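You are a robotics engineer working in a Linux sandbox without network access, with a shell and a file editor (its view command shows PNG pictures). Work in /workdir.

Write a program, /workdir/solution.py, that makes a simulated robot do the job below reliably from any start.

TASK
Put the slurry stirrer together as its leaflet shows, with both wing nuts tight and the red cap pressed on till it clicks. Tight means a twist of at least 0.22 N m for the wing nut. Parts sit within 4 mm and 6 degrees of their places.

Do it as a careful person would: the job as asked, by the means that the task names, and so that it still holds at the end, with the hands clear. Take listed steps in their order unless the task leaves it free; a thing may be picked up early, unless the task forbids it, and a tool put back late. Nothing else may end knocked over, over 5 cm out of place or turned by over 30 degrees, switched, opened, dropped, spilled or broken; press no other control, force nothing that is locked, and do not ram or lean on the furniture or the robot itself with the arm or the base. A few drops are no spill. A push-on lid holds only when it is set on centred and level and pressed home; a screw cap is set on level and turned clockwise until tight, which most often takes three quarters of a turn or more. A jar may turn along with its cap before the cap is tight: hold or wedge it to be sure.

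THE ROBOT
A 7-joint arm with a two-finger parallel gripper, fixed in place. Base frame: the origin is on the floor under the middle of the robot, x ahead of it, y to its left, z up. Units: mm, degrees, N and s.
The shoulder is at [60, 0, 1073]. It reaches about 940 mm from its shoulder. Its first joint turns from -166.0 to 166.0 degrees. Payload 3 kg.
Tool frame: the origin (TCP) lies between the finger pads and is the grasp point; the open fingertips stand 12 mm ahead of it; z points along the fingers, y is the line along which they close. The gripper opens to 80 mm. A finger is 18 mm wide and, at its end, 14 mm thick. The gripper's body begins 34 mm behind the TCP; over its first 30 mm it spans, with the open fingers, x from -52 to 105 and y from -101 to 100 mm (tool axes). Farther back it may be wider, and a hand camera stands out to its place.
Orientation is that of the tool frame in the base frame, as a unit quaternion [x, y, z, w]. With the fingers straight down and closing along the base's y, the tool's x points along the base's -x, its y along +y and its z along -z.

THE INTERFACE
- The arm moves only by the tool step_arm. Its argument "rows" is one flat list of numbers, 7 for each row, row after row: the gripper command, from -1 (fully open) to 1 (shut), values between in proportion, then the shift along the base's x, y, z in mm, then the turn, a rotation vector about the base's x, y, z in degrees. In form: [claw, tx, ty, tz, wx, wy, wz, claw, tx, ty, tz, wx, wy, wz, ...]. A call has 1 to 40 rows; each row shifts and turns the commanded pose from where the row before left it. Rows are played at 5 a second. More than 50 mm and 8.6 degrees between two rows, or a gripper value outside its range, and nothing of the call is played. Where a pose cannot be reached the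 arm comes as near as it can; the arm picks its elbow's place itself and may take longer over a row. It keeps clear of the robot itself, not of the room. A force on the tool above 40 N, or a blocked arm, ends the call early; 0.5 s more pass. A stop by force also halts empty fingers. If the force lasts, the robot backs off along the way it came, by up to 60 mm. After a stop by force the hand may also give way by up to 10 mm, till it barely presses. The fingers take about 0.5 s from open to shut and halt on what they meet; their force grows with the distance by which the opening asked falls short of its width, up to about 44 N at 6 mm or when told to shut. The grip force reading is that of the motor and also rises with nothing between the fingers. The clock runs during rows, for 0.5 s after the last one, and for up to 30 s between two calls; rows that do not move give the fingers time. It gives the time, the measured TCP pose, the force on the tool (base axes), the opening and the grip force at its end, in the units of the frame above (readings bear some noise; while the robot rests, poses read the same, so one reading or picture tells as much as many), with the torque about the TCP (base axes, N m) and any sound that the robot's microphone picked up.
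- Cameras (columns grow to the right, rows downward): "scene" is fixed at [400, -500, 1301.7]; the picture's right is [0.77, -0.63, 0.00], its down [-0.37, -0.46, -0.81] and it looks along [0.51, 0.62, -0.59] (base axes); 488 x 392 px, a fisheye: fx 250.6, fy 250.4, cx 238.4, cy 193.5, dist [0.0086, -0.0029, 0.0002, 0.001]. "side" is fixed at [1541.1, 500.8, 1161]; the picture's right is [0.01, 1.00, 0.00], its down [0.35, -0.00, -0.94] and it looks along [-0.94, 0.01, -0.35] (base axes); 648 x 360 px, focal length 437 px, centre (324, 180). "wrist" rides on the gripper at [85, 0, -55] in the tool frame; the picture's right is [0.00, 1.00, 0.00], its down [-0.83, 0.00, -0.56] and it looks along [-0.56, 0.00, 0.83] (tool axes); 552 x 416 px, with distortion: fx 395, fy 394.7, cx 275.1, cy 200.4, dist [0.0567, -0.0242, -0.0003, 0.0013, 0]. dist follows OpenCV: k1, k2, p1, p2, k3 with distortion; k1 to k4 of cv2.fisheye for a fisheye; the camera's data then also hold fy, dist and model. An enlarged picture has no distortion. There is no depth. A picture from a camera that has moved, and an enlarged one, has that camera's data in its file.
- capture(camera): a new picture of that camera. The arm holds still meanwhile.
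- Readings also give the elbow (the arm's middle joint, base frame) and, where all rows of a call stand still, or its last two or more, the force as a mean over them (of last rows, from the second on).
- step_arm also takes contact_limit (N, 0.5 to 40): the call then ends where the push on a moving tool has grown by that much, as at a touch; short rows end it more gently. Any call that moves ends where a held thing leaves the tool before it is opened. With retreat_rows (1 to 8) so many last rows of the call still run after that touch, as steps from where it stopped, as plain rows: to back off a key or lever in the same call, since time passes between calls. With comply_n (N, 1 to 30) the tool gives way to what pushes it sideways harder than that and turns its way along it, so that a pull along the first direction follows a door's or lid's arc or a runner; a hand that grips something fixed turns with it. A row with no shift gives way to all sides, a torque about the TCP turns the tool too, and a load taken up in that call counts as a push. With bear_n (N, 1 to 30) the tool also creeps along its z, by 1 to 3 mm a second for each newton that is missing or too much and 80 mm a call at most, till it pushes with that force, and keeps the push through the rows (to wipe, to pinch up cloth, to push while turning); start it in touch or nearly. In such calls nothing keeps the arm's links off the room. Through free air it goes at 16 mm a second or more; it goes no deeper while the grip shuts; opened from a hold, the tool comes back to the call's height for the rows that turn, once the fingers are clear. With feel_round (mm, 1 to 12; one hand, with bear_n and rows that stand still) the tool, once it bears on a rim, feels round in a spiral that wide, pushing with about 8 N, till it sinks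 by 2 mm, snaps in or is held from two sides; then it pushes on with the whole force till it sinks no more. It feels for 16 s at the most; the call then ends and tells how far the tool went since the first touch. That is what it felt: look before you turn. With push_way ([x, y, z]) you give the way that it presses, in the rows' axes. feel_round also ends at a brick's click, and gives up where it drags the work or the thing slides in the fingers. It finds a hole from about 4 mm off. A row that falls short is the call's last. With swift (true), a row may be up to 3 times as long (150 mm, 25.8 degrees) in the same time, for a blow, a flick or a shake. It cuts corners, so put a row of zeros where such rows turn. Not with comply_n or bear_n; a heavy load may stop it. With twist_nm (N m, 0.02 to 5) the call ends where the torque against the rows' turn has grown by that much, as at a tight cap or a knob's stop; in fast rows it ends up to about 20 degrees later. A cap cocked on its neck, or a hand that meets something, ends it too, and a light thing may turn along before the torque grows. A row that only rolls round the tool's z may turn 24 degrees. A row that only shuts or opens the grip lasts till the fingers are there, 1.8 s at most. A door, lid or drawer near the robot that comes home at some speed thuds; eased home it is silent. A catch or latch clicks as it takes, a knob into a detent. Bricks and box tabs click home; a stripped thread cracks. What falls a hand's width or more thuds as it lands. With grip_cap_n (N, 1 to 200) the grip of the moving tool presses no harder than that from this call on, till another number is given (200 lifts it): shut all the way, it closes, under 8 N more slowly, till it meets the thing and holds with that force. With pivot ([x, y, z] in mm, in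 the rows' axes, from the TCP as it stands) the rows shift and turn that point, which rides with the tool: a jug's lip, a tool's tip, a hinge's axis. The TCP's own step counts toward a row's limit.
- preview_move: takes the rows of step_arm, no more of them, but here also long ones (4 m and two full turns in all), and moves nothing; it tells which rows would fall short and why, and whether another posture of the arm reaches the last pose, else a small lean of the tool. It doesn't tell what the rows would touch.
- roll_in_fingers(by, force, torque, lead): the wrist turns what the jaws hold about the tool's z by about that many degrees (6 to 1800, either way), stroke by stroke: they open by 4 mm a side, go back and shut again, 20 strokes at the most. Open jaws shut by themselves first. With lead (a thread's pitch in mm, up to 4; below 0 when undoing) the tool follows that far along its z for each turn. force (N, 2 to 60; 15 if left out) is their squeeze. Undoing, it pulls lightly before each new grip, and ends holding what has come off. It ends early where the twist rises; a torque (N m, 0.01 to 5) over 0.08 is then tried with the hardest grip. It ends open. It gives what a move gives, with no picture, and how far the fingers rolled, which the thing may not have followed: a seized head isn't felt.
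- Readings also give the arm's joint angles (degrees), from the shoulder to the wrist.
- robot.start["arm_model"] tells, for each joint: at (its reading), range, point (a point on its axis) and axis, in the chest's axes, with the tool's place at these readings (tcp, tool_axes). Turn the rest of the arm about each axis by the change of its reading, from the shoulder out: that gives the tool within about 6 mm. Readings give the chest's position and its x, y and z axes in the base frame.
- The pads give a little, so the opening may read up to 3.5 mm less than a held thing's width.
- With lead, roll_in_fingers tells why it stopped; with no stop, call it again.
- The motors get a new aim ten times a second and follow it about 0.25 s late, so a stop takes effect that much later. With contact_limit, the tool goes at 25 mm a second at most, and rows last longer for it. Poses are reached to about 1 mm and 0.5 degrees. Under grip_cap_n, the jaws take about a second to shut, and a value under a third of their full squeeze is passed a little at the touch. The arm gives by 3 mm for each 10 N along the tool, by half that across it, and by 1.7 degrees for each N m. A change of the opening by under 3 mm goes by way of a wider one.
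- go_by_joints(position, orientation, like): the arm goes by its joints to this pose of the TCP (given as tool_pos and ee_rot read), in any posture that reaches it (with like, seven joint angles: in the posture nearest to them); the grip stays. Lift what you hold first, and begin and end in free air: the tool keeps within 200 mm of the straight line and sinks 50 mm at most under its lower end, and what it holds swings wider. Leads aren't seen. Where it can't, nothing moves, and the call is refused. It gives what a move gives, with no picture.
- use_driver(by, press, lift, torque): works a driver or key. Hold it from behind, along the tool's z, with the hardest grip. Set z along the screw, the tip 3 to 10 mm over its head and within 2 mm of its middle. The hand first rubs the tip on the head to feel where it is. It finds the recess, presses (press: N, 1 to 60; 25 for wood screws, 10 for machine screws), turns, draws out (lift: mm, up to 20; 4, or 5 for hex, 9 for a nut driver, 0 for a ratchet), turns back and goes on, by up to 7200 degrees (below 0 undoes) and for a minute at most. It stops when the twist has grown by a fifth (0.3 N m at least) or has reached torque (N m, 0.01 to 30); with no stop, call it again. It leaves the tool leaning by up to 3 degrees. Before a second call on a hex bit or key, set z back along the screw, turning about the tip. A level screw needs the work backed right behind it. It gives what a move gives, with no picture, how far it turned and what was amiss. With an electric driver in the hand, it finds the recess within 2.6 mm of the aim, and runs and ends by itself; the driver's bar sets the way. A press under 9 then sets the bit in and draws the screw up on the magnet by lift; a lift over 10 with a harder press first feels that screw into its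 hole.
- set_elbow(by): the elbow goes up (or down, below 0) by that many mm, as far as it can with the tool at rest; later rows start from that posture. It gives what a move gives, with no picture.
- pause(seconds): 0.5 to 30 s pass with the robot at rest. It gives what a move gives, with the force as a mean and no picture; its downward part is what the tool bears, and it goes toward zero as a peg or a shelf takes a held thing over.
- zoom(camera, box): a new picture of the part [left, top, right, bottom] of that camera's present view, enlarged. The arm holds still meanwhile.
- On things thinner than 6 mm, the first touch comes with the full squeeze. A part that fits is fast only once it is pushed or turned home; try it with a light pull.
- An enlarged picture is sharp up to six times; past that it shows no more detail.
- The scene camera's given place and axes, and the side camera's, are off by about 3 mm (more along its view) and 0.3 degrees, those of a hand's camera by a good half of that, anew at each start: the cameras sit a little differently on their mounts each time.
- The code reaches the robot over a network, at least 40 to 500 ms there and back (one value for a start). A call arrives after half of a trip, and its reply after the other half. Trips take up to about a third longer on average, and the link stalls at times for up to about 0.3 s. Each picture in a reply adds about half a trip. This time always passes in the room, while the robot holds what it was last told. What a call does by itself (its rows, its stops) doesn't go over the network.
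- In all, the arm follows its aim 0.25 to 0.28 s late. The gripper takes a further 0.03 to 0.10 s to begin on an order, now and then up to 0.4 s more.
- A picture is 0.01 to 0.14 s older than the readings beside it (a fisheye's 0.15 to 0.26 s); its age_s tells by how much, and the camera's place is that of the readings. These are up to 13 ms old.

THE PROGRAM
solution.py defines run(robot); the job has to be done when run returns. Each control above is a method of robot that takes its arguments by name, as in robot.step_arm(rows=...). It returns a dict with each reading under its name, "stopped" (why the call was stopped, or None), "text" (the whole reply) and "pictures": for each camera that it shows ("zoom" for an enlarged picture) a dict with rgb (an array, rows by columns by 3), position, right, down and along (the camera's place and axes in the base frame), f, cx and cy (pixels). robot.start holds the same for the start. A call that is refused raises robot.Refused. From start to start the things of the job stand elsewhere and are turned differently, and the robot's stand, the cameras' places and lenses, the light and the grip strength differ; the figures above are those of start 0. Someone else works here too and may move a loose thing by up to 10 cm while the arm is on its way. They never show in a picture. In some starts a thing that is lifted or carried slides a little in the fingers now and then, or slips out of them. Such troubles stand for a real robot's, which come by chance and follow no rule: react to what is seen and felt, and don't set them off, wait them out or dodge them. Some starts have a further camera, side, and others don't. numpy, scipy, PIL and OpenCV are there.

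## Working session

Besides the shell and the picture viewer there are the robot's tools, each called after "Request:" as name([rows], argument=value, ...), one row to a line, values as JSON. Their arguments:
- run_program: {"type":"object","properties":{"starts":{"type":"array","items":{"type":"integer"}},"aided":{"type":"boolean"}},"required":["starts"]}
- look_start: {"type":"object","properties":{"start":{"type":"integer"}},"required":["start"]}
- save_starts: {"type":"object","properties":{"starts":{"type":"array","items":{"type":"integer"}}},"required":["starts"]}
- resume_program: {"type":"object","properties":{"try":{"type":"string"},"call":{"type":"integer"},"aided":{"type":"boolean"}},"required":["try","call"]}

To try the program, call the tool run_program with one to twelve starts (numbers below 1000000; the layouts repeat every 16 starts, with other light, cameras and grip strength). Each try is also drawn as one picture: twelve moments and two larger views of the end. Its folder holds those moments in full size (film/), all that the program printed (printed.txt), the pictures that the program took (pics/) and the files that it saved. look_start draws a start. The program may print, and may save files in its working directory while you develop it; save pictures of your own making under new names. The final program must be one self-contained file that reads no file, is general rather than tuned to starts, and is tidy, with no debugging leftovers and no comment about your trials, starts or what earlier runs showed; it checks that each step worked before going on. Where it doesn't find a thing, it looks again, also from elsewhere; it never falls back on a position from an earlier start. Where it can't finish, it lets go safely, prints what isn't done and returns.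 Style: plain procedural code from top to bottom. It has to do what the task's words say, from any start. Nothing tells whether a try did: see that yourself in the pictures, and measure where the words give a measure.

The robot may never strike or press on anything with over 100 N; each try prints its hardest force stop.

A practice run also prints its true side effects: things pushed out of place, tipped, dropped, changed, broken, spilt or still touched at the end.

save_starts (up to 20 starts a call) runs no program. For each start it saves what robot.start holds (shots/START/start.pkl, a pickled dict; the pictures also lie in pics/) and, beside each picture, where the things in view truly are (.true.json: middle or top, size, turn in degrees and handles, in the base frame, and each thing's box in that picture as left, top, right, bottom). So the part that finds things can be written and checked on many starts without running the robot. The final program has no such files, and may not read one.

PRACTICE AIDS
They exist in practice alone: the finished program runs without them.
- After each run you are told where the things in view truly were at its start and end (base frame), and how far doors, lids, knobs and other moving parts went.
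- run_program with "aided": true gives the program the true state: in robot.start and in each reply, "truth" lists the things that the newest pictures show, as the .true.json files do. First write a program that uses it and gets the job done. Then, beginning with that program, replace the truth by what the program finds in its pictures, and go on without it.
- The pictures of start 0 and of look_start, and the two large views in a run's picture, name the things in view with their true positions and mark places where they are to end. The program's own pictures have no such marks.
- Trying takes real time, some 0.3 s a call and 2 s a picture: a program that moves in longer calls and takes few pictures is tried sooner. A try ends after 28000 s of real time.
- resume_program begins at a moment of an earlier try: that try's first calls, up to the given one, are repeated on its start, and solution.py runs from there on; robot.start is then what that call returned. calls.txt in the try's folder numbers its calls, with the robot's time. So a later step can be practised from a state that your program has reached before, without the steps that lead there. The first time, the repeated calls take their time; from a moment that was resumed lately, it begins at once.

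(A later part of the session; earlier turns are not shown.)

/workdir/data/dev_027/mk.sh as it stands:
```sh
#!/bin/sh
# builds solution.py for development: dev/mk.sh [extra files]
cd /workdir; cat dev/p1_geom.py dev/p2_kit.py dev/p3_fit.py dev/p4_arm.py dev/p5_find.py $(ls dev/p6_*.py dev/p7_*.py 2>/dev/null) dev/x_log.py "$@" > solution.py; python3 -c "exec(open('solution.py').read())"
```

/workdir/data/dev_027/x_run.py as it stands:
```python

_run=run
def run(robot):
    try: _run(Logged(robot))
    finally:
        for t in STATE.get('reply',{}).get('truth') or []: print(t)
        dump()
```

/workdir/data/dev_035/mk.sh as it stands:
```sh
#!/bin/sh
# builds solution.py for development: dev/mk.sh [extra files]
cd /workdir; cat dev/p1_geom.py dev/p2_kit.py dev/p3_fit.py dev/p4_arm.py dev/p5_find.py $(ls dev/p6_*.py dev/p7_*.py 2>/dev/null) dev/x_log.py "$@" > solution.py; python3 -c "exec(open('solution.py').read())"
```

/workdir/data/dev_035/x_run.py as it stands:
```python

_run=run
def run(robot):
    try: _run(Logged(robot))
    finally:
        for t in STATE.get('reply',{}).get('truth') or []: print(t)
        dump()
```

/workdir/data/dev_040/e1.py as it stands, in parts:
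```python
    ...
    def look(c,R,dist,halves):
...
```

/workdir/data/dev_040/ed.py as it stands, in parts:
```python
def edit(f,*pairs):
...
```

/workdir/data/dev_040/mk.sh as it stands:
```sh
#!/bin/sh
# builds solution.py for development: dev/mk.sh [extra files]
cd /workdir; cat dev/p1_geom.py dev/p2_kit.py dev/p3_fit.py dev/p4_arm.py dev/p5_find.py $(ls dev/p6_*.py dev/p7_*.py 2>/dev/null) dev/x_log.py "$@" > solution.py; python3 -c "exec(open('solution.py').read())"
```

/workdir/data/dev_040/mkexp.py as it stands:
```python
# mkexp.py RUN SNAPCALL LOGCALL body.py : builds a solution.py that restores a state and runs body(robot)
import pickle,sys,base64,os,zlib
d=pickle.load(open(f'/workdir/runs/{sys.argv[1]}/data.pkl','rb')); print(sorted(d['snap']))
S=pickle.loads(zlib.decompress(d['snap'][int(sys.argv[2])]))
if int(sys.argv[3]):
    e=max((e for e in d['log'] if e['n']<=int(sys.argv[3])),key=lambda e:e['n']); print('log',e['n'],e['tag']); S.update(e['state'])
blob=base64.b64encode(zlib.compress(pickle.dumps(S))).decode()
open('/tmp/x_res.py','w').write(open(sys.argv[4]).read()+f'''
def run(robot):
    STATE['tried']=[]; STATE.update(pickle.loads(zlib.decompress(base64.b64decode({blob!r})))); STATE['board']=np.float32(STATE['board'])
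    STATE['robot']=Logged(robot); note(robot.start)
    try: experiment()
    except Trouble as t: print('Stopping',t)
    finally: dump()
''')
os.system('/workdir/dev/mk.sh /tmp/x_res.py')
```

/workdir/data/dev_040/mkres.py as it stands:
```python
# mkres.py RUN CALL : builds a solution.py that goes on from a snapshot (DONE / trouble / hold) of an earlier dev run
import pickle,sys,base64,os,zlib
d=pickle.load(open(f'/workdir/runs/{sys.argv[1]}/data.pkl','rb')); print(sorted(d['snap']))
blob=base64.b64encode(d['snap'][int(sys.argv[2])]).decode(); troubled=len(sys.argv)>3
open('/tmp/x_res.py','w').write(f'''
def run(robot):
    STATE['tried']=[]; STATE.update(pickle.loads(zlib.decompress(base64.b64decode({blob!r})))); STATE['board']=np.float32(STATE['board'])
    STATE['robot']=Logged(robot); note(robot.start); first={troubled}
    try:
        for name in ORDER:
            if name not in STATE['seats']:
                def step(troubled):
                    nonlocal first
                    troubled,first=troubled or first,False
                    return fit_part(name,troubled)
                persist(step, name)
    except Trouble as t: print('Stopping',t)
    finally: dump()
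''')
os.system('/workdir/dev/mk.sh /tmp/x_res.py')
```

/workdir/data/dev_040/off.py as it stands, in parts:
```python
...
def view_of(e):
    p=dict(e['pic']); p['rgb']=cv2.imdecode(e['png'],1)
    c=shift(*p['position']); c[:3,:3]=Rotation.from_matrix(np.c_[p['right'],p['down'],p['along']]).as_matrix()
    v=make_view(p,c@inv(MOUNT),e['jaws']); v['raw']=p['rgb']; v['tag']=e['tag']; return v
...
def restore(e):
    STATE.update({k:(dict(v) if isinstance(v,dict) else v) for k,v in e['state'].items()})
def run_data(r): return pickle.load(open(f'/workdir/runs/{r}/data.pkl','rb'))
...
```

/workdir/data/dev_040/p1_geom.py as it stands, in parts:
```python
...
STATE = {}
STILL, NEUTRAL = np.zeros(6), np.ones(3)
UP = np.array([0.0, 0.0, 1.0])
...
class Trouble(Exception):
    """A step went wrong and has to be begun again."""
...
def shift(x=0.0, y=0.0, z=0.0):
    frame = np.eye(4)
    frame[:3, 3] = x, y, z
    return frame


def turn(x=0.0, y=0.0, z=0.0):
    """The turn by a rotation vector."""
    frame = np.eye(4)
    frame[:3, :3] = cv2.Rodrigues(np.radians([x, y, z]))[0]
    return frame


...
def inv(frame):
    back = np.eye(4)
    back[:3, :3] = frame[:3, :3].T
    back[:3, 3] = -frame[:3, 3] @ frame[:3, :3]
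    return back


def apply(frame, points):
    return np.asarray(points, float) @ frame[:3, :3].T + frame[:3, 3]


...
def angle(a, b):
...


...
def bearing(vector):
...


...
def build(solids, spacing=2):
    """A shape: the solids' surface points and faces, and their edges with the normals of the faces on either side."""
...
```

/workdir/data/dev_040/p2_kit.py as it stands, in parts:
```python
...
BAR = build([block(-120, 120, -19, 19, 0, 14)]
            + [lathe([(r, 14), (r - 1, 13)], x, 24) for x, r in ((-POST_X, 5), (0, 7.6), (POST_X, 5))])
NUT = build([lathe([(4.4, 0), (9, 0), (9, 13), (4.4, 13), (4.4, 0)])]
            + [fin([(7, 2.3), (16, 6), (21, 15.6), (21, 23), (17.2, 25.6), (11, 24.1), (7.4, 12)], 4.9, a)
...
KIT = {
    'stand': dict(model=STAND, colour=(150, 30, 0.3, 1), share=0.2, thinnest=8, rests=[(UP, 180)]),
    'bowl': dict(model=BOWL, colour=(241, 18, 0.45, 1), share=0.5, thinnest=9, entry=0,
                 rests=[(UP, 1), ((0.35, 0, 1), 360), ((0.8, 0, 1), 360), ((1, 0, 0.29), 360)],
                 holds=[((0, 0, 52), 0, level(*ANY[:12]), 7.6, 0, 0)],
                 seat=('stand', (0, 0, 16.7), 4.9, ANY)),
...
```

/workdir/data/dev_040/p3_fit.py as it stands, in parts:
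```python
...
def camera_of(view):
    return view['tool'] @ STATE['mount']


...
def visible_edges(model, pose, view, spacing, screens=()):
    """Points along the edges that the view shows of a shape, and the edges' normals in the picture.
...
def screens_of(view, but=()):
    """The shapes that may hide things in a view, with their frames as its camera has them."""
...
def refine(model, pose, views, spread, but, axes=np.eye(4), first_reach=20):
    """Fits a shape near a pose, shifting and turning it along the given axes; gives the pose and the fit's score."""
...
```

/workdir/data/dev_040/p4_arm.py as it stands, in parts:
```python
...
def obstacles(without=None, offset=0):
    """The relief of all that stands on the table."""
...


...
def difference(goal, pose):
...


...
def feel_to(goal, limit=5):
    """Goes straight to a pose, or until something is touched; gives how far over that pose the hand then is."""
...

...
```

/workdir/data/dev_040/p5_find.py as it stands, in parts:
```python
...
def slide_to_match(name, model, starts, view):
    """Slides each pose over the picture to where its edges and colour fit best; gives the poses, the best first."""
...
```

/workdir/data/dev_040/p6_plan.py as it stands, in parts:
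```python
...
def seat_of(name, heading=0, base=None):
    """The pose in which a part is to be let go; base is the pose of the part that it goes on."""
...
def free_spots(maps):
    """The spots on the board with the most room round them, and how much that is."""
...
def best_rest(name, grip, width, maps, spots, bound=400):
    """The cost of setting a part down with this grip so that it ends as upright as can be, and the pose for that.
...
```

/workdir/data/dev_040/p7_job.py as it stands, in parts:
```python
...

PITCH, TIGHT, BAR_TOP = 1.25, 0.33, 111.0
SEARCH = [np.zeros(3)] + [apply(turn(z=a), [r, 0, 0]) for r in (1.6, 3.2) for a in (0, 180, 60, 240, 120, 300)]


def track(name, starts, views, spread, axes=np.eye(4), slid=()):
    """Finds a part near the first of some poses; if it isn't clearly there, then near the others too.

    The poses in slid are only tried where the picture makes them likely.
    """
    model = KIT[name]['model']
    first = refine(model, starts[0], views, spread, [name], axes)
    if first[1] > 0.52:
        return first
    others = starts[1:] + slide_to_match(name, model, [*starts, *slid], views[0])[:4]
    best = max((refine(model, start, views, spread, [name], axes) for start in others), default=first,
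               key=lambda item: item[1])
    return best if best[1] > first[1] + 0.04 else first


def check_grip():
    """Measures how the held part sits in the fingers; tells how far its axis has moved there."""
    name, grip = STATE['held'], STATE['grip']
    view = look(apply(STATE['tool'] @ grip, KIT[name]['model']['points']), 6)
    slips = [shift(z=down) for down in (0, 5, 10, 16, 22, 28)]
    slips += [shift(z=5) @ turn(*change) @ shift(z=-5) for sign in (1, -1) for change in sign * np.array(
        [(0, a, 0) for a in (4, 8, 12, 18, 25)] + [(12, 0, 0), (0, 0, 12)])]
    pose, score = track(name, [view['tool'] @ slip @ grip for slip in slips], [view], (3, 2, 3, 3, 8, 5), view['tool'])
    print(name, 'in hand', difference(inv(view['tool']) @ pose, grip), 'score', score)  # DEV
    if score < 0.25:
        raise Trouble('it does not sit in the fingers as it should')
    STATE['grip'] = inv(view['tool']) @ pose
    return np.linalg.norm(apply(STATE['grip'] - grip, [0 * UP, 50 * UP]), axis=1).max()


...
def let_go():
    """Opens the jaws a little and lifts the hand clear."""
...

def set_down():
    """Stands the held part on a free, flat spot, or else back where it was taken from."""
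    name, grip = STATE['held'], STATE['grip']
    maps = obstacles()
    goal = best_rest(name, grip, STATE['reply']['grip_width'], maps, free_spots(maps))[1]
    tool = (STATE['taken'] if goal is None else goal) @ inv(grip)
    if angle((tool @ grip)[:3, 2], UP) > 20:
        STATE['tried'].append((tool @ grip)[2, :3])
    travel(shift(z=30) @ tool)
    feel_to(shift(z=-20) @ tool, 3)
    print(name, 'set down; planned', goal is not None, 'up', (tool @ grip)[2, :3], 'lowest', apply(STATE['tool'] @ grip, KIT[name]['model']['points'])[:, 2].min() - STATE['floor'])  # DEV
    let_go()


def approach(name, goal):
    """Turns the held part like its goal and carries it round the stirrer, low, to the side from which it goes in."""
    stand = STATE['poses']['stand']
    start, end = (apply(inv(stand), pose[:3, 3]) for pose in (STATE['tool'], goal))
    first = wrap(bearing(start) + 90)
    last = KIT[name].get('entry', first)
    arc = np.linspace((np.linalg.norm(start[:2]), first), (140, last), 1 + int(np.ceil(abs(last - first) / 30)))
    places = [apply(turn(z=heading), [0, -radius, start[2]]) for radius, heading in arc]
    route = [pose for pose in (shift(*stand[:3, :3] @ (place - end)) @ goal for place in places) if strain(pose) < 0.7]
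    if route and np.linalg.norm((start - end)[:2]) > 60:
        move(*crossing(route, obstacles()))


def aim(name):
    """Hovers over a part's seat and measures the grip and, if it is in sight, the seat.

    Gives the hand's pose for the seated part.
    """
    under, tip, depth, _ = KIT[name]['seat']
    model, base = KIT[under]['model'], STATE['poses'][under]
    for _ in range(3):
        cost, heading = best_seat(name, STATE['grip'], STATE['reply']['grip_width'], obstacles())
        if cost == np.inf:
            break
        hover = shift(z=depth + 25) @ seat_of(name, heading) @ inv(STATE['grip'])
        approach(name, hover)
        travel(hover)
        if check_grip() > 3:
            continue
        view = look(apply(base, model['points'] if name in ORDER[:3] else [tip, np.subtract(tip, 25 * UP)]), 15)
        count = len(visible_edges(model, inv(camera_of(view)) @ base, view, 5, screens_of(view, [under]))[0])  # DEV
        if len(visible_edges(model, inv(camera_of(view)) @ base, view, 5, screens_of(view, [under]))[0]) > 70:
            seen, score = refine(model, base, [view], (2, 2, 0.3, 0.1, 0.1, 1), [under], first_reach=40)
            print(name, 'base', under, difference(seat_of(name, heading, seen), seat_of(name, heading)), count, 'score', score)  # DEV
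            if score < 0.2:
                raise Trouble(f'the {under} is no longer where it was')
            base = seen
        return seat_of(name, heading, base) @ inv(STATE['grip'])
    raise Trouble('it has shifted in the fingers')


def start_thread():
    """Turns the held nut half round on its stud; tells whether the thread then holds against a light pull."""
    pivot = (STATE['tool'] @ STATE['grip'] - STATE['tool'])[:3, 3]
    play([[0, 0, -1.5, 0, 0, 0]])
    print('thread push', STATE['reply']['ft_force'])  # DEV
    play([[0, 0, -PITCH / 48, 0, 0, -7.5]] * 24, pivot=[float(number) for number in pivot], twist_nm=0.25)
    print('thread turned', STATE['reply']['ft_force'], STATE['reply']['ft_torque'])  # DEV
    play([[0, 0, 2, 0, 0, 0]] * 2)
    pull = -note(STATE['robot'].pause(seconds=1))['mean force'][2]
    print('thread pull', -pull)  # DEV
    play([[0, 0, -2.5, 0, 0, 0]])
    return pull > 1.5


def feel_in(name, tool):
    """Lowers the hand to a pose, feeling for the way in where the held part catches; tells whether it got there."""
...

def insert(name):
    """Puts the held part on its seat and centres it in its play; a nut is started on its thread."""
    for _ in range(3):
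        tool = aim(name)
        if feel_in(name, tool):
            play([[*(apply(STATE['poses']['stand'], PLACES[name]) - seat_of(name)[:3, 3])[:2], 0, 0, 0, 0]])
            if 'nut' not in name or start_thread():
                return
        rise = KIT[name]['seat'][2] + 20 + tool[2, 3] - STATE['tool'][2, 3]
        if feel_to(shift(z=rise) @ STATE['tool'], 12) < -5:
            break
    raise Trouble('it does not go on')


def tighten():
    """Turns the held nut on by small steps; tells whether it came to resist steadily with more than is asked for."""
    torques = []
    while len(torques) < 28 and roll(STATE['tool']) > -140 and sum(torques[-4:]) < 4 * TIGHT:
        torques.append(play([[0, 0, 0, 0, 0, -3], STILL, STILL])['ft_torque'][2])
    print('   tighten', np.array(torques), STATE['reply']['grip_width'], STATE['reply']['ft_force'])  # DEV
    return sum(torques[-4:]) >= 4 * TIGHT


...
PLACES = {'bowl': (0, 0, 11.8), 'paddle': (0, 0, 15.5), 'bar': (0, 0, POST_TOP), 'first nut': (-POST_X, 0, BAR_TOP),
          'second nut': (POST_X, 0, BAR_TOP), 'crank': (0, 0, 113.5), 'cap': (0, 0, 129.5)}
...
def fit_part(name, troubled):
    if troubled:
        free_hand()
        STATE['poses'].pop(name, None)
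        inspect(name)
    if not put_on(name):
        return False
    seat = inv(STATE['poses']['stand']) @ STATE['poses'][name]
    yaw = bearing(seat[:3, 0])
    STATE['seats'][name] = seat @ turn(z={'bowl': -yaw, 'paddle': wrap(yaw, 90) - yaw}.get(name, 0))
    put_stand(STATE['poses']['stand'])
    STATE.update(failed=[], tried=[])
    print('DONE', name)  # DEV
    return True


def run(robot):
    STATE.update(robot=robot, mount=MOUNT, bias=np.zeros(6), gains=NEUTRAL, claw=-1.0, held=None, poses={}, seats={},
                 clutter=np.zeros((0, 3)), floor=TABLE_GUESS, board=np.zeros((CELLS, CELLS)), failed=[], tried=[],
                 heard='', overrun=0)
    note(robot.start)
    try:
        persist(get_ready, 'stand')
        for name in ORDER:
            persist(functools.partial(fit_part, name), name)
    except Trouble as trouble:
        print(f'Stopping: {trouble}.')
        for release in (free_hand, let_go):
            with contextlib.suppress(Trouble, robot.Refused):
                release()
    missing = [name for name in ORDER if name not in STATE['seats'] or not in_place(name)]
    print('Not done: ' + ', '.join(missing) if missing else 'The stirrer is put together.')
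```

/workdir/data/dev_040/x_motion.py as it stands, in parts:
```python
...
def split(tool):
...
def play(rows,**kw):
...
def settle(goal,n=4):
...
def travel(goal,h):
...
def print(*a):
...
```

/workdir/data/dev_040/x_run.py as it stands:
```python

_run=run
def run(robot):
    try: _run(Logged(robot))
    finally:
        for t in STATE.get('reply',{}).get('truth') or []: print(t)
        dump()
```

View /workdir/v/a.png

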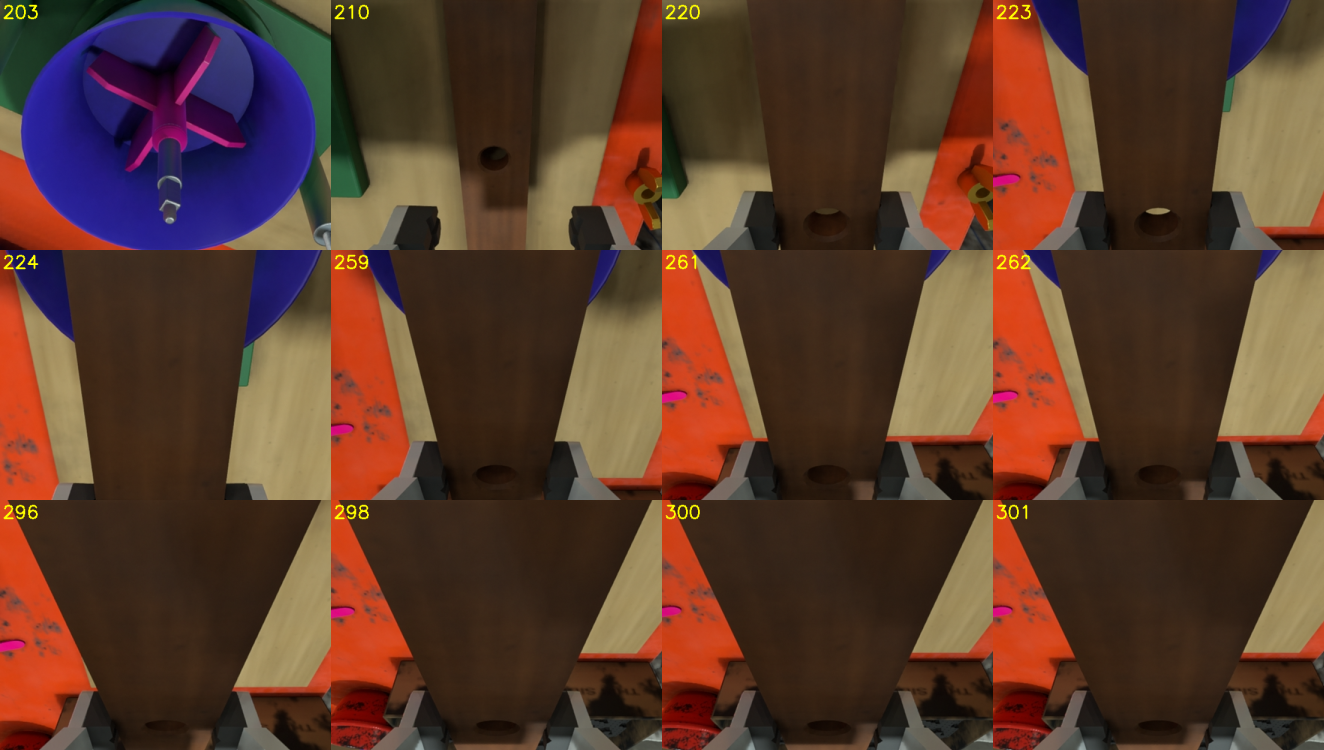

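```bash
cd /workdir && cat > dev/t_marks.py <<'EOF'
exec(open('/workdir/dev/off.py').read())
import glob,json
across=np.linalg.norm(BAR['edges'][:,0]-BAR['edges'][:,1],axis=1)<100
MARKS=dict(BAR,edges=BAR['edges'][across],crease=BAR['crease'][across])
def both(pose,v,axes=np.eye(4),spread=(5,5,1,2,2,5)):
    p,s=refine(BAR,pose,[v],spread,['bar'],axes)
    n=len(visible_edges(MARKS,inv(camera_of(v))@p,v,5,screens_of(v,['bar']))[0])
    return '%.2f/%.2f/%d'%(s,refine(MARKS,p,[v],[0.3]*6,['bar'],first_reach=4)[1],n)
for f in sorted(glob.glob('/workdir/runs/0[34]*/data.pkl')):
    r=f.split('/')[-2]
    d=run_data(r)
    for e in d['log']:
        if e['tag'][0]==sys.argv[1]:
            restore(e); v=view_of(e)
            if sys.argv[1]=='last_look':
                if 'bar' not in STATE['poses'] or 'bar' in STATE['seats'] or 'paddle' not in STATE['seats']: continue
                P=STATE['poses']['bar']
            else:
                if STATE['held']!='bar': continue
                P=v['tool']@STATE['grip']
            s=np.sign(apply(inv(P),v['tool'][:3,3])[0])
            print(r[:3],r[9:].rjust(3),e['n'],[both(P@shift(x*s),v) for x in (0,30,-30,-60,-102)])
EOF
python3 dev/t_marks.py last_look; echo; python3 dev/t_marks.py check_grip | head -40
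```

```text
031  64 152 ['0.61/0.54/39', '0.40/0.05/72', '0.54/0.14/43', '0.49/0.02/49', '0.20/0.03/31']
031  64 202 ['0.63/0.50/34', '0.42/0.03/66', '0.54/0.03/40', '0.50/0.02/46', '0.00/0.00/0']
031  66 464 ['0.61/0.61/40', '0.40/0.05/74', '0.50/0.05/44', '0.47/0.02/51', '0.13/0.11/26']
031  66 485 ['0.80/0.62/53', '0.64/0.15/72', '0.78/0.04/45', '0.72/0.09/54', '0.65/0.21/50']
031  68 174 ['0.61/0.59/38', '0.40/0.03/73', '0.53/0.15/42', '0.48/0.03/49', '0.21/0.04/31']
031  70 149 ['0.65/0.55/39', '0.42/0.04/73', '0.56/0.10/42', '0.50/0.03/49', '0.17/0.04/30']
031  71 147 ['0.64/0.58/105', '0.50/0.05/69', '0.42/0.11/96', '0.34/0.04/86', '0.33/0.10/63']
032  80 158 ['0.60/0.59/38', '0.39/0.03/72', '0.51/0.11/42', '0.41/0.03/49', '0.23/0.03/31']
032  81 151 ['0.58/0.61/38', '0.37/0.04/72', '0.47/0.14/42', '0.38/0.03/48', '0.20/0.04/31']
032  83 167 ['0.61/0.63/39', '0.38/0.02/73', '0.50/0.12/43', '0.43/0.03/50', '0.16/0.04/31']
032  85 149 ['0.61/0.62/38', '0.39/0.05/72', '0.51/0.04/43', '0.45/0.04/49', '0.23/0.05/31']
032  90 155 ['0.55/0.52/35', '0.38/0.05/61', '0.45/0.11/40', '0.40/0.03/48', '0.00/0.00/0']
032  94 214 ['0.65/0.61/110', '0.50/0.08/49', '0.34/0.08/98', '0.33/0.08/75', '0.28/0.11/67']
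035 100 199 ['0.56/0.61/39', '0.35/0.03/74', '0.47/0.04/43', '0.41/0.02/50', '0.11/0.04/31']
035 108 205 ['0.63/0.39/52', '0.60/0.14/50', '0.48/0.08/106', '0.44/0.08/88', '0.28/0.19/77']
035  98 146 ['0.66/0.58/39', '0.44/0.03/72', '0.53/0.03/44', '0.54/0.03/49', '0.00/0.00/0']
037 100 96 ['0.61/0.53/39', '0.39/0.03/74', '0.50/0.02/44', '0.49/0.02/51', '0.14/0.03/31']
039 103 232 ['0.60/0.60/39', '0.39/0.03/74', '0.51/0.13/42', '0.46/0.03/51', '0.11/0.04/31']
041 205 149 ['0.61/0.56/38', '0.40/0.03/73', '0.51/0.11/42', '0.44/0.04/50', '0.20/0.04/31']
041 210 261 ['0.65/0.55/39', '0.42/0.04/72', '0.57/0.12/43', '0.51/0.04/51', '0.21/0.03/31']

031  64 158 ['0.67/0.45/21', '0.61/0.02/57', '0.61/0.10/56', '0.50/0.02/71', '0.19/0.03/49']
031  64 208 ['0.73/0.43/21', '0.67/0.02/60', '0.65/0.10/55', '0.53/0.02/74', '0.26/0.02/55']
031  64 210 ['0.75/0.40/20', '0.69/0.04/60', '0.74/0.11/54', '0.68/0.03/73', '0.27/0.03/56']
031  66 470 ['0.65/0.60/16', '0.57/0.05/60', '0.56/0.05/61', '0.43/0.04/75', '0.19/0.06/52']
031  66 492 ['0.73/0.72/87', '0.68/0.03/50', '0.71/0.10/20', '0.66/0.05/63', '0.53/0.11/108']
031  66 494 ['0.76/0.69/87', '0.72/0.05/51', '0.75/0.05/20', '0.69/0.05/65', '0.56/0.11/109']
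031  68 180 ['0.65/0.75/11', '0.58/0.04/60', '0.59/0.04/61', '0.52/0.03/75', '0.20/0.03/53']
031  68 182 ['0.76/0.79/11', '0.67/0.04/60', '0.70/0.03/61', '0.67/0.03/75', '0.28/0.03/53']
031  70 154 ['0.42/0.74/20', '0.54/0.03/51', '0.37/0.05/56', '0.28/0.02/66', '0.11/0.02/46']
031  70 156 ['0.80/0.56/22', '0.70/0.04/53', '0.73/0.04/56', '0.67/0.02/68', '0.33/0.03/44']
031  71 154 ['0.60/0.58/222', '0.38/0.11/56', '0.14/0.08/187', '0.24/0.25/136', '0.46/0.46/52']
031  71 156 ['0.55/0.51/223', '0.38/0.12/58', '0.15/0.10/181', '0.06/0.04/133', '0.05/0.05/38']
032  80 165 ['0.55/0.46/21', '0.50/0.04/57', '0.49/0.11/57', '0.38/0.03/71', '0.13/0.02/50']
032  80 168 ['0.65/0.51/20', '0.60/0.08/53', '0.40/0.03/58', '0.40/0.04/67', '0.26/0.02/46']
032  80 170 ['0.76/0.47/20', '0.68/0.10/54', '0.68/0.02/60', '0.67/0.10/69', '0.12/0.02/93']
032  81 157 ['0.61/0.49/21', '0.55/0.03/56', '0.55/0.03/58', '0.44/0.03/71', '0.26/0.04/49']
032  81 160 ['0.70/0.52/21', '0.64/0.04/56', '0.69/0.04/57', '0.68/0.03/70', '0.32/0.03/49']
032  83 173 ['0.63/0.51/22', '0.57/0.02/54', '0.55/0.10/54', '0.41/0.04/69', '0.22/0.03/47']
032  83 176 ['0.76/0.49/21', '0.69/0.02/55', '0.74/0.04/56', '0.68/0.02/69', '0.32/0.02/48']
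032  85 155 ['0.56/0.42/20', '0.51/0.04/56', '0.49/0.05/57', '0.39/0.04/71', '0.16/0.04/49']
032  85 158 ['0.68/0.41/21', '0.63/0.08/56', '0.65/0.06/57', '0.63/0.04/69', '0.41/0.09/48']
032  90 161 ['0.54/0.39/20', '0.48/0.04/65', '0.48/0.10/58', '0.38/0.04/79', '0.12/0.03/60']
032  90 164 ['0.70/0.39/21', '0.63/0.04/66', '0.66/0.19/57', '0.55/0.03/82', '0.17/0.04/61']
032  94 220 ['0.61/0.57/220', '0.37/0.04/61', '0.15/0.10/183', '0.13/0.14/71', '0.00/0.00/0']
032  94 223 ['0.54/0.51/218', '0.35/0.10/60', '0.15/0.10/174', '0.09/0.09/70', '0.00/0.00/0']
035 100 206 ['0.51/0.42/21', '0.46/0.03/58', '0.43/0.10/56', '0.31/0.04/71', '0.08/0.04/50']
035 108 211 ['0.63/0.42/51', '0.69/0.06/29', '0.15/0.05/152', '0.10/0.07/120', '0.09/0.09/78']
035 108 214 ['0.45/0.38/51', '0.46/0.09/29', '0.13/0.05/158', '0.13/0.08/122', '0.08/0.09/78']
035 108 216 ['0.69/0.58/46', '0.67/0.07/30', '0.20/0.05/142', '0.12/0.06/117', '0.16/0.13/65']
035  98 153 ['0.67/0.46/20', '0.61/0.04/56', '0.59/0.02/57', '0.48/0.03/70', '0.21/0.05/48']
035  98 156 ['0.73/0.49/20', '0.67/0.04/56', '0.73/0.05/57', '0.67/0.03/70', '0.23/0.04/48']
037 100 103 ['0.62/0.52/22', '0.57/0.03/56', '0.50/0.03/58', '0.40/0.03/71', '0.05/0.03/48']
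037 100 106 ['0.69/0.51/21', '0.63/0.04/56', '0.66/0.04/58', '0.60/0.02/70', '0.08/0.04/49']
039 103 238 ['0.64/0.47/22', '0.58/0.03/58', '0.57/0.12/58', '0.46/0.03/73', '0.13/0.02/51']
039 103 241 ['0.77/0.48/22', '0.70/0.04/58', '0.73/0.05/59', '0.67/0.04/73', '0.20/0.02/51']
041 205 155 ['0.64/0.44/22', '0.57/0.04/58', '0.56/0.11/56', '0.44/0.04/72', '0.17/0.04/50']
041 205 158 ['0.80/0.51/23', '0.71/0.04/57', '0.72/0.03/59', '0.66/0.05/72', '0.23/0.03/50']
041 210 268 ['0.68/0.47/23', '0.62/0.04/57', '0.62/0.13/56', '0.48/0.03/71', '0.17/0.04/49']
041 210 271 ['0.74/0.47/21', '0.67/0.03/58', '0.73/0.04/59', '0.66/0.03/72', '0.06/0.03/39']
042 205 18 ['0.74/0.49/23', '0.67/0.03/58', '0.71/0.04/59', '0.66/0.03/72', '0.25/0.03/50']
```

```bash
cd /workdir && cat dev/ed.py && cat > /tmp/e.py <<'EOF'
exec(open('dev/ed.py').read())
edit('p2_kit.py',
("""NUT = build(""","""ACROSS = np.ptp(BAR['edges'][:, :2, 0], axis=1) < 100
BAR_MARKS = dict(BAR, edges=BAR['edges'][ACROSS], crease=BAR['crease'][ACROSS])
NUT = build("""))
edit('p7_job.py',
(("def track(","def check_grip"),'''def measure(name, start, views, spread, axes):
    """Fits a part near a pose. The bar's long edges fit anywhere along it, so its holes and ends have to fit too."""
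    pose, score = refine(KIT[name]['model'], start, views, spread, [name], axes)
    if name == 'bar':
        score = min(score, 1.5 * refine(BAR_MARKS, pose, views, [0.3] * 6, [name], first_reach=4)[1])
    return pose, score


def track(name, starts, views, spread, axes=np.eye(4), slid=()):
    """Finds a part near the first of some poses; if it isn't clearly there, then near the others too.

    The poses in slid are only tried where the picture makes them likely.
    """
    first = measure(name, starts[0], views, spread, axes)
    if first[1] > 0.52:
        return first
    others = starts[1:] + slide_to_match(name, KIT[name]['model'], [*starts, *slid], views[0])[:4]
    best = max((measure(name, start, views, spread, axes) for start in others), default=first, key=lambda item: item[1])
    return best if best[1] > first[1] + 0.04 else first


'''),
(("def set_down","def approach"),'''def set_down():
    """Stands the held part on a free, flat spot where nothing has barred the way, or else back where it was taken."""
    name, grip, maps = STATE['held'], STATE['grip'], obstacles()
    spots = [spot for spot in free_spots(maps) if all(np.linalg.norm(spot[0] - old) > 60 for old in STATE['barred'])]
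    goal = best_rest(name, grip, STATE['reply']['grip_width'], maps, spots)[1]
    print(name, 'to be set down; planned', goal is not None)  # DEV
    goal = STATE['taken'] if goal is None else goal
    if angle(goal[:3, 2], UP) > 20:
        STATE['tried'].append(goal[2, :3])
    STATE['barred'].append(np.r_[goal[:2, 3], STATE['floor']])
    travel(shift(z=30) @ goal @ inv(grip))
    STATE['barred'].pop()
    feel_to(shift(z=-20) @ goal @ inv(grip), 3)
    print(name, 'set down; up', goal[2, :3], 'lowest', apply(STATE['tool'] @ grip, KIT[name]['model']['points'])[:, 2].min() - STATE['floor'])  # DEV
    let_go()


'''),
('''    Gives the hand's pose for the seated part.
''','''    The bar would hide its studs, and hovers beside them. Gives the hand's pose for the seated part.
'''),
('''    model, base = KIT[under]['model'], STATE['poses'][under]
    for _ in range(3):''','''    model, base = KIT[under]['model'], STATE['poses'][under]
    aside = -50 * base[:3, 1] * (name == 'bar')
    for _ in range(3):'''),
("hover = shift(z=depth + 25) @ seat_of","hover = shift(*aside + (depth + 25) * UP) @ seat_of"),
(("def insert(name)","def tighten"),'''def load_after(step):
    """Makes a step; gives the force and the torque on the hand once it rests."""
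    reply = play([step, STILL, STILL, STILL])
    if reply['stopped']:
        raise Trouble('a move was cut short: ' + reply['stopped'])
    return np.r_[reply['mean force'], reply['ft_torque']]


def ease_in(tool):
    """Presses the held bar down its studs by small steps, giving way to what pushes it aside or turns it.

    Tells whether the hand got to its pose with neither end of the bar caught.
    """
    settle(shift(z=48) @ tool, 0.8)
    if feel_to(shift(z=26) @ tool, 4) > 4:
        return False
    settle(shift(z=25) @ tool, 0.3)
    free, load = load_after(STILL), np.zeros(6)
    for _ in range(24):
        short, tipped = STATE['tool'][2, 3] - tool[2, 3], abs(load[3:] @ tool[:3, 1]) > 0.12
        print('bar ease', round(short, 1), difference(STATE['tool'], tool)[[0, 1, 5]], load)  # DEV
        if short < -2 or (short < 4 and load[2] > 1.5) or (short < 13 and tipped):
            return short < 4
        load = load_after([*0.25 * load[:2], (-1.5 if short > 17 else -3) * (load[2] < 6), 0, 0, 2.5 * load[5]]) - free
        load -= np.clip(load, -NOISE, NOISE)
    return False


def centre(name):
    """Brings a part that has gone on to the middle of its play; the crank, and the paddle with it, in line too."""
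    stand, pose = STATE['poses']['stand'], STATE['tool'] @ STATE['grip']
    step = np.r_[(apply(stand, PLACES[name]) - seat_of(name)[:3, 3])[:2], np.zeros(4)]
    if name == 'crank':
        step[5] = -bearing((inv(stand) @ pose)[:3, 0])
        STATE['seats']['paddle'] = STATE['seats']['paddle'] @ turn(z=step[5])
    count = 1 + int(abs(step[5]) / 5)
    play([step / count] * count, pivot=(pose - STATE['tool'])[:3, 3].tolist())


def insert(name):
    """Puts the held part on its seat; a nut is started on its thread."""
    for _ in range(3):
        tool = aim(name)
        if ease_in(tool) if name == 'bar' else feel_in(name, tool):
            centre(name)
            if 'nut' not in name or start_thread():
                return
        rise = KIT[name]['seat'][2] + 20 + tool[2, 3] - STATE['tool'][2, 3]
        if feel_to(shift(z=rise) @ STATE['tool'], 12) < -5:
            break
    raise Trouble('it does not go on')


'''),
("""    pivot = (STATE['tool'] @ STATE['grip'] - STATE['tool'])[:3, 3]
""","""    pivot = (STATE['tool'] @ STATE['grip'] - STATE['tool'])[:3, 3].tolist()
"""),
("pivot=[float(number) for number in pivot]","pivot=pivot"),
("PITCH, TIGHT, BAR_TOP = 1.25, 0.33, 111.0\n","PITCH, TIGHT, BAR_TOP = 1.25, 0.33, 111.0\nNOISE = np.array([0.6, 0.6, 0.6, 0.06, 0.06, 0.06])\n"),
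("STATE.update(failed=[], tried=[])","STATE.update(failed=[], tried=[], barred=[])"),
("                 heard='', overrun=0)","                 barred=[], heard='', overrun=0)"),
)
EOF
python3 /tmp/e.py && sed -i "s/STATE\['tried'\]=\[\];/STATE['tried']=[]; STATE['barred']=[];/" dev/mkres.py dev/mkexp.py && python3 dev/mkfinal.py /tmp/f.py
cat > /tmp/b4.py <<'EOF'
def experiment():
    import random
    random.seed(3)
    STATE['claw']=1.0; name='bar'; look()
    for k,(r,yaw) in enumerate(((0,0),(1,0),(1,0.3),(1.5,-0.3),(1.5,0),(2,0.3),(2,-0.2),(2.5,0),(0,0.7),(0,-0.7),(0,1.2),(3.5,0),(0,0))):
        tool=aim(name)
        o=apply(turn(z=random.uniform(0,360)),[r,0,0])
        goal=shift(*o+tool[:3,3])@turn(z=yaw)@shift(*-tool[:3,3])@tool
        t0=STATE['reply']['time_s']; ok=ease_in(goal)
        print('CASE',o,yaw,ok,STATE['reply']['time_s']-t0)
        feel_to(shift(z=61-(STATE['tool'][2,3]-tool[2,3]))@STATE['tool'],12)
EOF
python3 dev/mkexp.py 041_start205 144 159 /tmp/b4.py
```

```text
def edit(f,*pairs):
    p='/workdir/dev/'+f; s=open(p).read()
    for a,b in pairs:
        if isinstance(a,tuple):
            i=s.index(a[0]); j=s.index(a[1],i) if a[1] else len(s); s=s[:i]+b+s[j:]
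        else:
            assert s.count(a)==1,(f,a,s.count(a)); s=s.replace(a,b)
    open(p,'w').write(s)
/tmp/f.py 1552 lines
[82, 113, 114, 143, 144, 174, 175, 294, 297, 415, 416, 447, 448, 481]
log 159 ('aim', 'insert', 'put_on', 'fit_part', 'persist')
```

Request:
resume_program(try="041_start205", call=159, aided=true)

```text
start 205: the program ran to its end; ended at 713 s after 332 calls; force stops 0; side effects: stir bridge is still touched; picture: runs/045_start205/film.png
truly, at the start (base frame, mm): small stirrer bowl middle [188.0, 636.0, 795.0], turned -45.0 degrees; stirrer paddle middle [598.0, 415.0, 817.0], turned -76.0 degrees; bridge bar middle [235.0, 370.0, 766.0], turned -43.0 degrees; crank middle [424.0, 260.0, 782.0], turned -55.0 degrees; wing nut middle [83.0, 386.0, 763.0], turned -32.0 degrees; wing nut middle [206.0, 261.0, 763.0], turned -42.0 degrees; shaft cap middle [404.0, 161.0, 768.0], turned -50.0 degrees; stirrer stand middle [342.0, 476.0, 819.0], turned -45.0 degrees; plywood work board middle [306.0, 441.0, 754.0], turned -45.0 degrees; stirrer leaflet middle [776.0, 89.0, 883.0], turned -26.0 degrees; charcoal lump middle [785.0, 455.0, 754.0], turned 135.0 degrees
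truly, at the end (base frame, mm): small stirrer bowl middle [340.0, 476.0, 807.0], turned -22.0 degrees; stirrer paddle middle [341.0, 476.0, 836.0], turned -44.0 degrees; bridge bar middle [342.0, 477.0, 924.0], turned -45.0 degrees; crank middle [424.0, 259.0, 782.0], turned -55.0 degrees; wing nut middle [83.0, 386.0, 763.0], turned -32.0 degrees; wing nut middle [206.0, 261.0, 763.0], turned -42.0 degrees; stirrer stand middle [342.0, 476.0, 819.0], turned -45.0 degrees; plywood work board middle [306.0, 441.0, 754.0], turned -45.0 degrees; pink serving spoon middle [377.0, 844.0, 757.0], turned 53.0 degrees; low brown carton middle [-30.0, 783.0, 797.0], turned 135.0 degrees; shallow starch tray middle [604.0, 766.0, 767.0], turned 130.0 degrees
```

```bash
cd /workdir && cat > dev/ease.sh <<'EOF'
#!/bin/sh
# compact view of the bar's easing
grep -v "^ *[0-9]* *[0-9]*    >" /workdir/runs/$1/out.txt | sed 's/  */ /g' | awk '/bar ease/{printf "%d ",$5;next} /bar base/{sub(/.*stand/,"base"); printf "%s | ",$0;next} /bar in hand/{sub(/.*hand/,""); if(ARGV[1]=="")printf "%s ",$0;next} /CASE|The bar|Stopping|DONE bar|bar inspected/{print}' | cut -c1-260
EOF
chmod +x dev/ease.sh; dev/ease.sh 045_start205
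```

```text
 [ 0.08 -0.08 0.19 0.12 -0.2 -0.04] score 0.71 base [-0.64 -0.39 0.01 0. 0. -0.05] 108 score 0.68 | 25 23 21 20 19 16 13 11 8 4 1 0 0  24 298 CASE [0. 0. 0.] 0 True 26.50
 [ 0.13 0. -0.6 0.02 0.36 0.01] score 0.74 base [-0.75 -0.39 0.01 0. 0. -0.18] 114 score 0.68 | 25 23 22 21 19 17 15 13 10 7 4 0 0  49 332 CASE [-0.96 -0.27 0. ] 0 True 27.90
 [ 0.04 -0.01 -0.15 0.07 0.09 0.01] score 0.73 base [-0.72 -0.46 -0.01 0. 0. -0.16] 119 score 0.68 | 24 23 21 20 17 16 14 11 7 4 1 0  74 365 CASE [-0.68 0.73 0. ] 0.30 True 27.20
 [ 0.01 0.09 -0.17 -0.32 0.11 -0.01] score 0.70 base [-0.98 -0.31 0.01 0. 0. -0.09] 117 score 0.67 | 24 23 22 21 18 17 14 11 8 5 2 0 0  96 395 CASE [-1.19 -0.91 0. ] -0.30 True 24.70
 [ 0.25 -0.04 -0.94 -0.02 0.57 -0.04] score 0.66 base [-0.91 -0.31 0.01 0. 0. -0.07] 107 score 0.69 | 25 22 21 20 19 18 15 11 9 5 3 1 0  118 425 CASE [-1.06 -1.07 0. ] 0 True 24.50
 [ 0.09 0.06 -0.29 -0.28 0.18 -0.02] score 0.66 base [-1.23 -0.34 0.01 0. 0. -0.06] 109 score 0.68 | 25 24 23 21 20 20 17 15 13 10 7 4 1 0 0  144 461 CASE [1.83 0.8 0. ] 0.30 True 29.50
 [ 0.27 0.11 -1.21 -0.05 0.74 0.06] score 0.65 base [-1.12 -0.3 0.02 0. 0. -0.17] 111 score 0.67 | 25 23 22 21 20 18 17 16 12 9 6 3 0  168 493 CASE [1.99 0.17 0. ] -0.20 True 26.60
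 [ 0.03 -0.01 0.1 -0.08 -0.07 -0.02] score 0.62 base [-0.84 -0.34 0.01 0. 0. -0.19] 113 score 0.65 | 25 23 22 20 18 18 16 14 9 7 4 1 0 0  195 529 CASE [ 1.31 -2.13 0. ] 0 True 29.90
 [-0.15 -0.25 0.14 -0.23 -0.07 -0.21] score 0.63 base [-0.5 -0.63 0.01 0. 0. -0.2 ] 107 score 0.66 | 24 22 20 20 18 17 15 12 10 7 4 1 0  219 561 CASE [0. 0. 0.] 0.70 True 26.70
 [ 0.03 0.12 -0.18 -0.16 0.12 0.05] score 0.67 base [-0.8 -0.21 0.01 0. 0. -0.18] 105 score 0.68 | 24 23 22 20 19 17 15 13 9 6 3 0 0  245 596 CASE [0. 0. 0.] -0.70 True 28.60
 [ 0.07 0.07 -0.39 0.05 0.24 0.06] score 0.65 base [-0.65 -0.62 0. 0. 0. -0.17] 116 score 0.68 | 24 22 22 21 18 18 16 13 9 5 3 0 0  270 629 CASE [0. 0. 0.] 1.20 True 27.60
 [ 1. 0.28 -6.08 -0.06 3.61 0.16] score 0.58  [ 0.11 0.05 0.19 -0.24 -0.18 -0. ] score 0.62 base [-0.69 -0.65 -0.01 0. 0. -0.15] 105 score 0.68 | 25 24 23 22 22 22 22 22 22 22 22 22 22 22 22 22 22 22 22 22 22 22 22 22  308 680 CASE [-3.44 0.65 0. ] 0 False 43.
 [ 0.12 0.09 -0.67 -0.18 0.37 0.04] score 0.60 base [-0.73 -0.5 0.01 0. 0. -0.18] 99 score 0.66 | 25 22 20 20 18 16 13 10 8 4 1 0  330 709 CASE [0. 0. 0.] 0 True 24.20
```

```bash
cd /workdir && awk '$1>=248 && $1<=275' runs/045_start205/out.txt | grep "ease\|CASE\|in hand\|>" | sed 's/  */ /g' | cut -c1-150; echo; awk '$1>=275 && $1<=295' runs/045_start205/out.txt | grep "ease" | sed 's/  */ /g' | cut -c1-150 | head -10; git -C /workdir status 2>/dev/null | head -1; python3 dev/mkfinal.py /tmp/f.py
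```

```text
 248 601 bar in hand [ 0.07 0.07 -0.39 0.05 0.24 0.06] score 0.65
 258 612 bar ease 24.70 [-0.5 0.57 0.13] [0. 0. 0. 0. 0. 0.]
 259 614 bar ease 22.90 [0.3 0.37 0.13] [0. 0. 0. 0. 0. 0.]
 260 615 bar ease 22.40 [0.4 0.27 0.17] [ 0. 0. 0.05 -0.17 -0.15 0. ]
 261 616 bar ease 21.00 [-0.3 -0.13 0.28] [ 0.02 0. 0.83 -0.15 -0.19 0. ]
 262 618 bar ease 18.90 [ 0. -0.13 0.28] [ 0. 0.12 1.12 -0.18 -0.17 0. ]
 263 619 bar ease 18.40 [-0.2 -0.23 0.13] [ 0. 0.28 1.45 -0.19 -0.17 0. ]
 264 621 bar ease 16.50 [-0.1 -0.23 0.17] [ 0. 0. 0.93 -0.15 -0.13 0. ]
 265 622 bar ease 13.20 [-0.7 0.17 0.13] [ 1.19 0. 1.61 -0.19 -0.19 0. ]
 266 623 bar ease 9.30 [-0.6 -0.13 -0.23] [ 0. -0.67 0.3 -0.08 -0.09 -0.16]
 267 625 bar ease 5.90 [-0.6 -0.43 -0.45] [ 0. 0. 0. 0. 0. -0.11]
 268 626 bar ease 3.10 [-0.2 -0.33 -0.45] [0. 0. 0. 0. 0. 0.]
 269 628 bar ease 0.70 [ 0.6 -0.43 -0.7 ] [ 0. 0. 0. 0. 0. -0.05]
 270 629 bar ease 0.60 [ 0.7 -0.33 -0.7 ] [-0.13 -1.2 4.24 0. 0.01 -0.07]
 270 629 CASE [0. 0. 0.] 1.20 True 27.60
 273 635 bar in hand [ 1. 0.28 -6.08 -0.06 3.61 0.16] score 0.58
 275 637 bar in hand [ 0.11 0.05 0.19 -0.24 -0.18 -0. ] score 0.62

 284 646 bar ease 25.30 [ 0.51 -0.4 0.02] [0. 0. 0. 0. 0. 0.]
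 285 648 bar ease 24.30 [-0.39 -0.4 0.02] [0. 0. 0. 0. 0. 0.]
 286 649 bar ease 23.00 [-0.49 0.5 0.02] [ 0. 0. 0. -0.12 -0.07 -0.02]
 287 651 bar ease 22.90 [0.81 0.7 0.02] [ 0. 0. 1.81 -0.02 0. 0. ]
 288 652 bar ease 22.80 [0.81 0.8 0.12] [ 0. -0.28 4.78 -0.06 0. 0. ]
 289 654 bar ease 22.80 [0.81 0.9 0.02] [ 0.41 -1.18 8.78 -0.11 -0.07 0. ]
 290 655 bar ease 22.80 [0.81 0.9 0.01] [ 0. 0. 8.14 -0.14 -0.09 0. ]
 291 656 bar ease 22.80 [0.81 0.9 0.01] [-0.18 0.04 8.03 -0.12 -0.07 0. ]
 292 658 bar ease 22.80 [0.81 0.9 0.01] [ 0. 0. 8.22 -0.09 -0.1 0. ]
 293 659 bar ease 22.80 [0.91 0.9 0.01] [ 0. 0. 8.51 -0.09 -0.08 0. ]
/tmp/f.py 1552 lines
```

```bash
cd /workdir && dev/mk.sh dev/x_run.py
```

```text
(no output)
```

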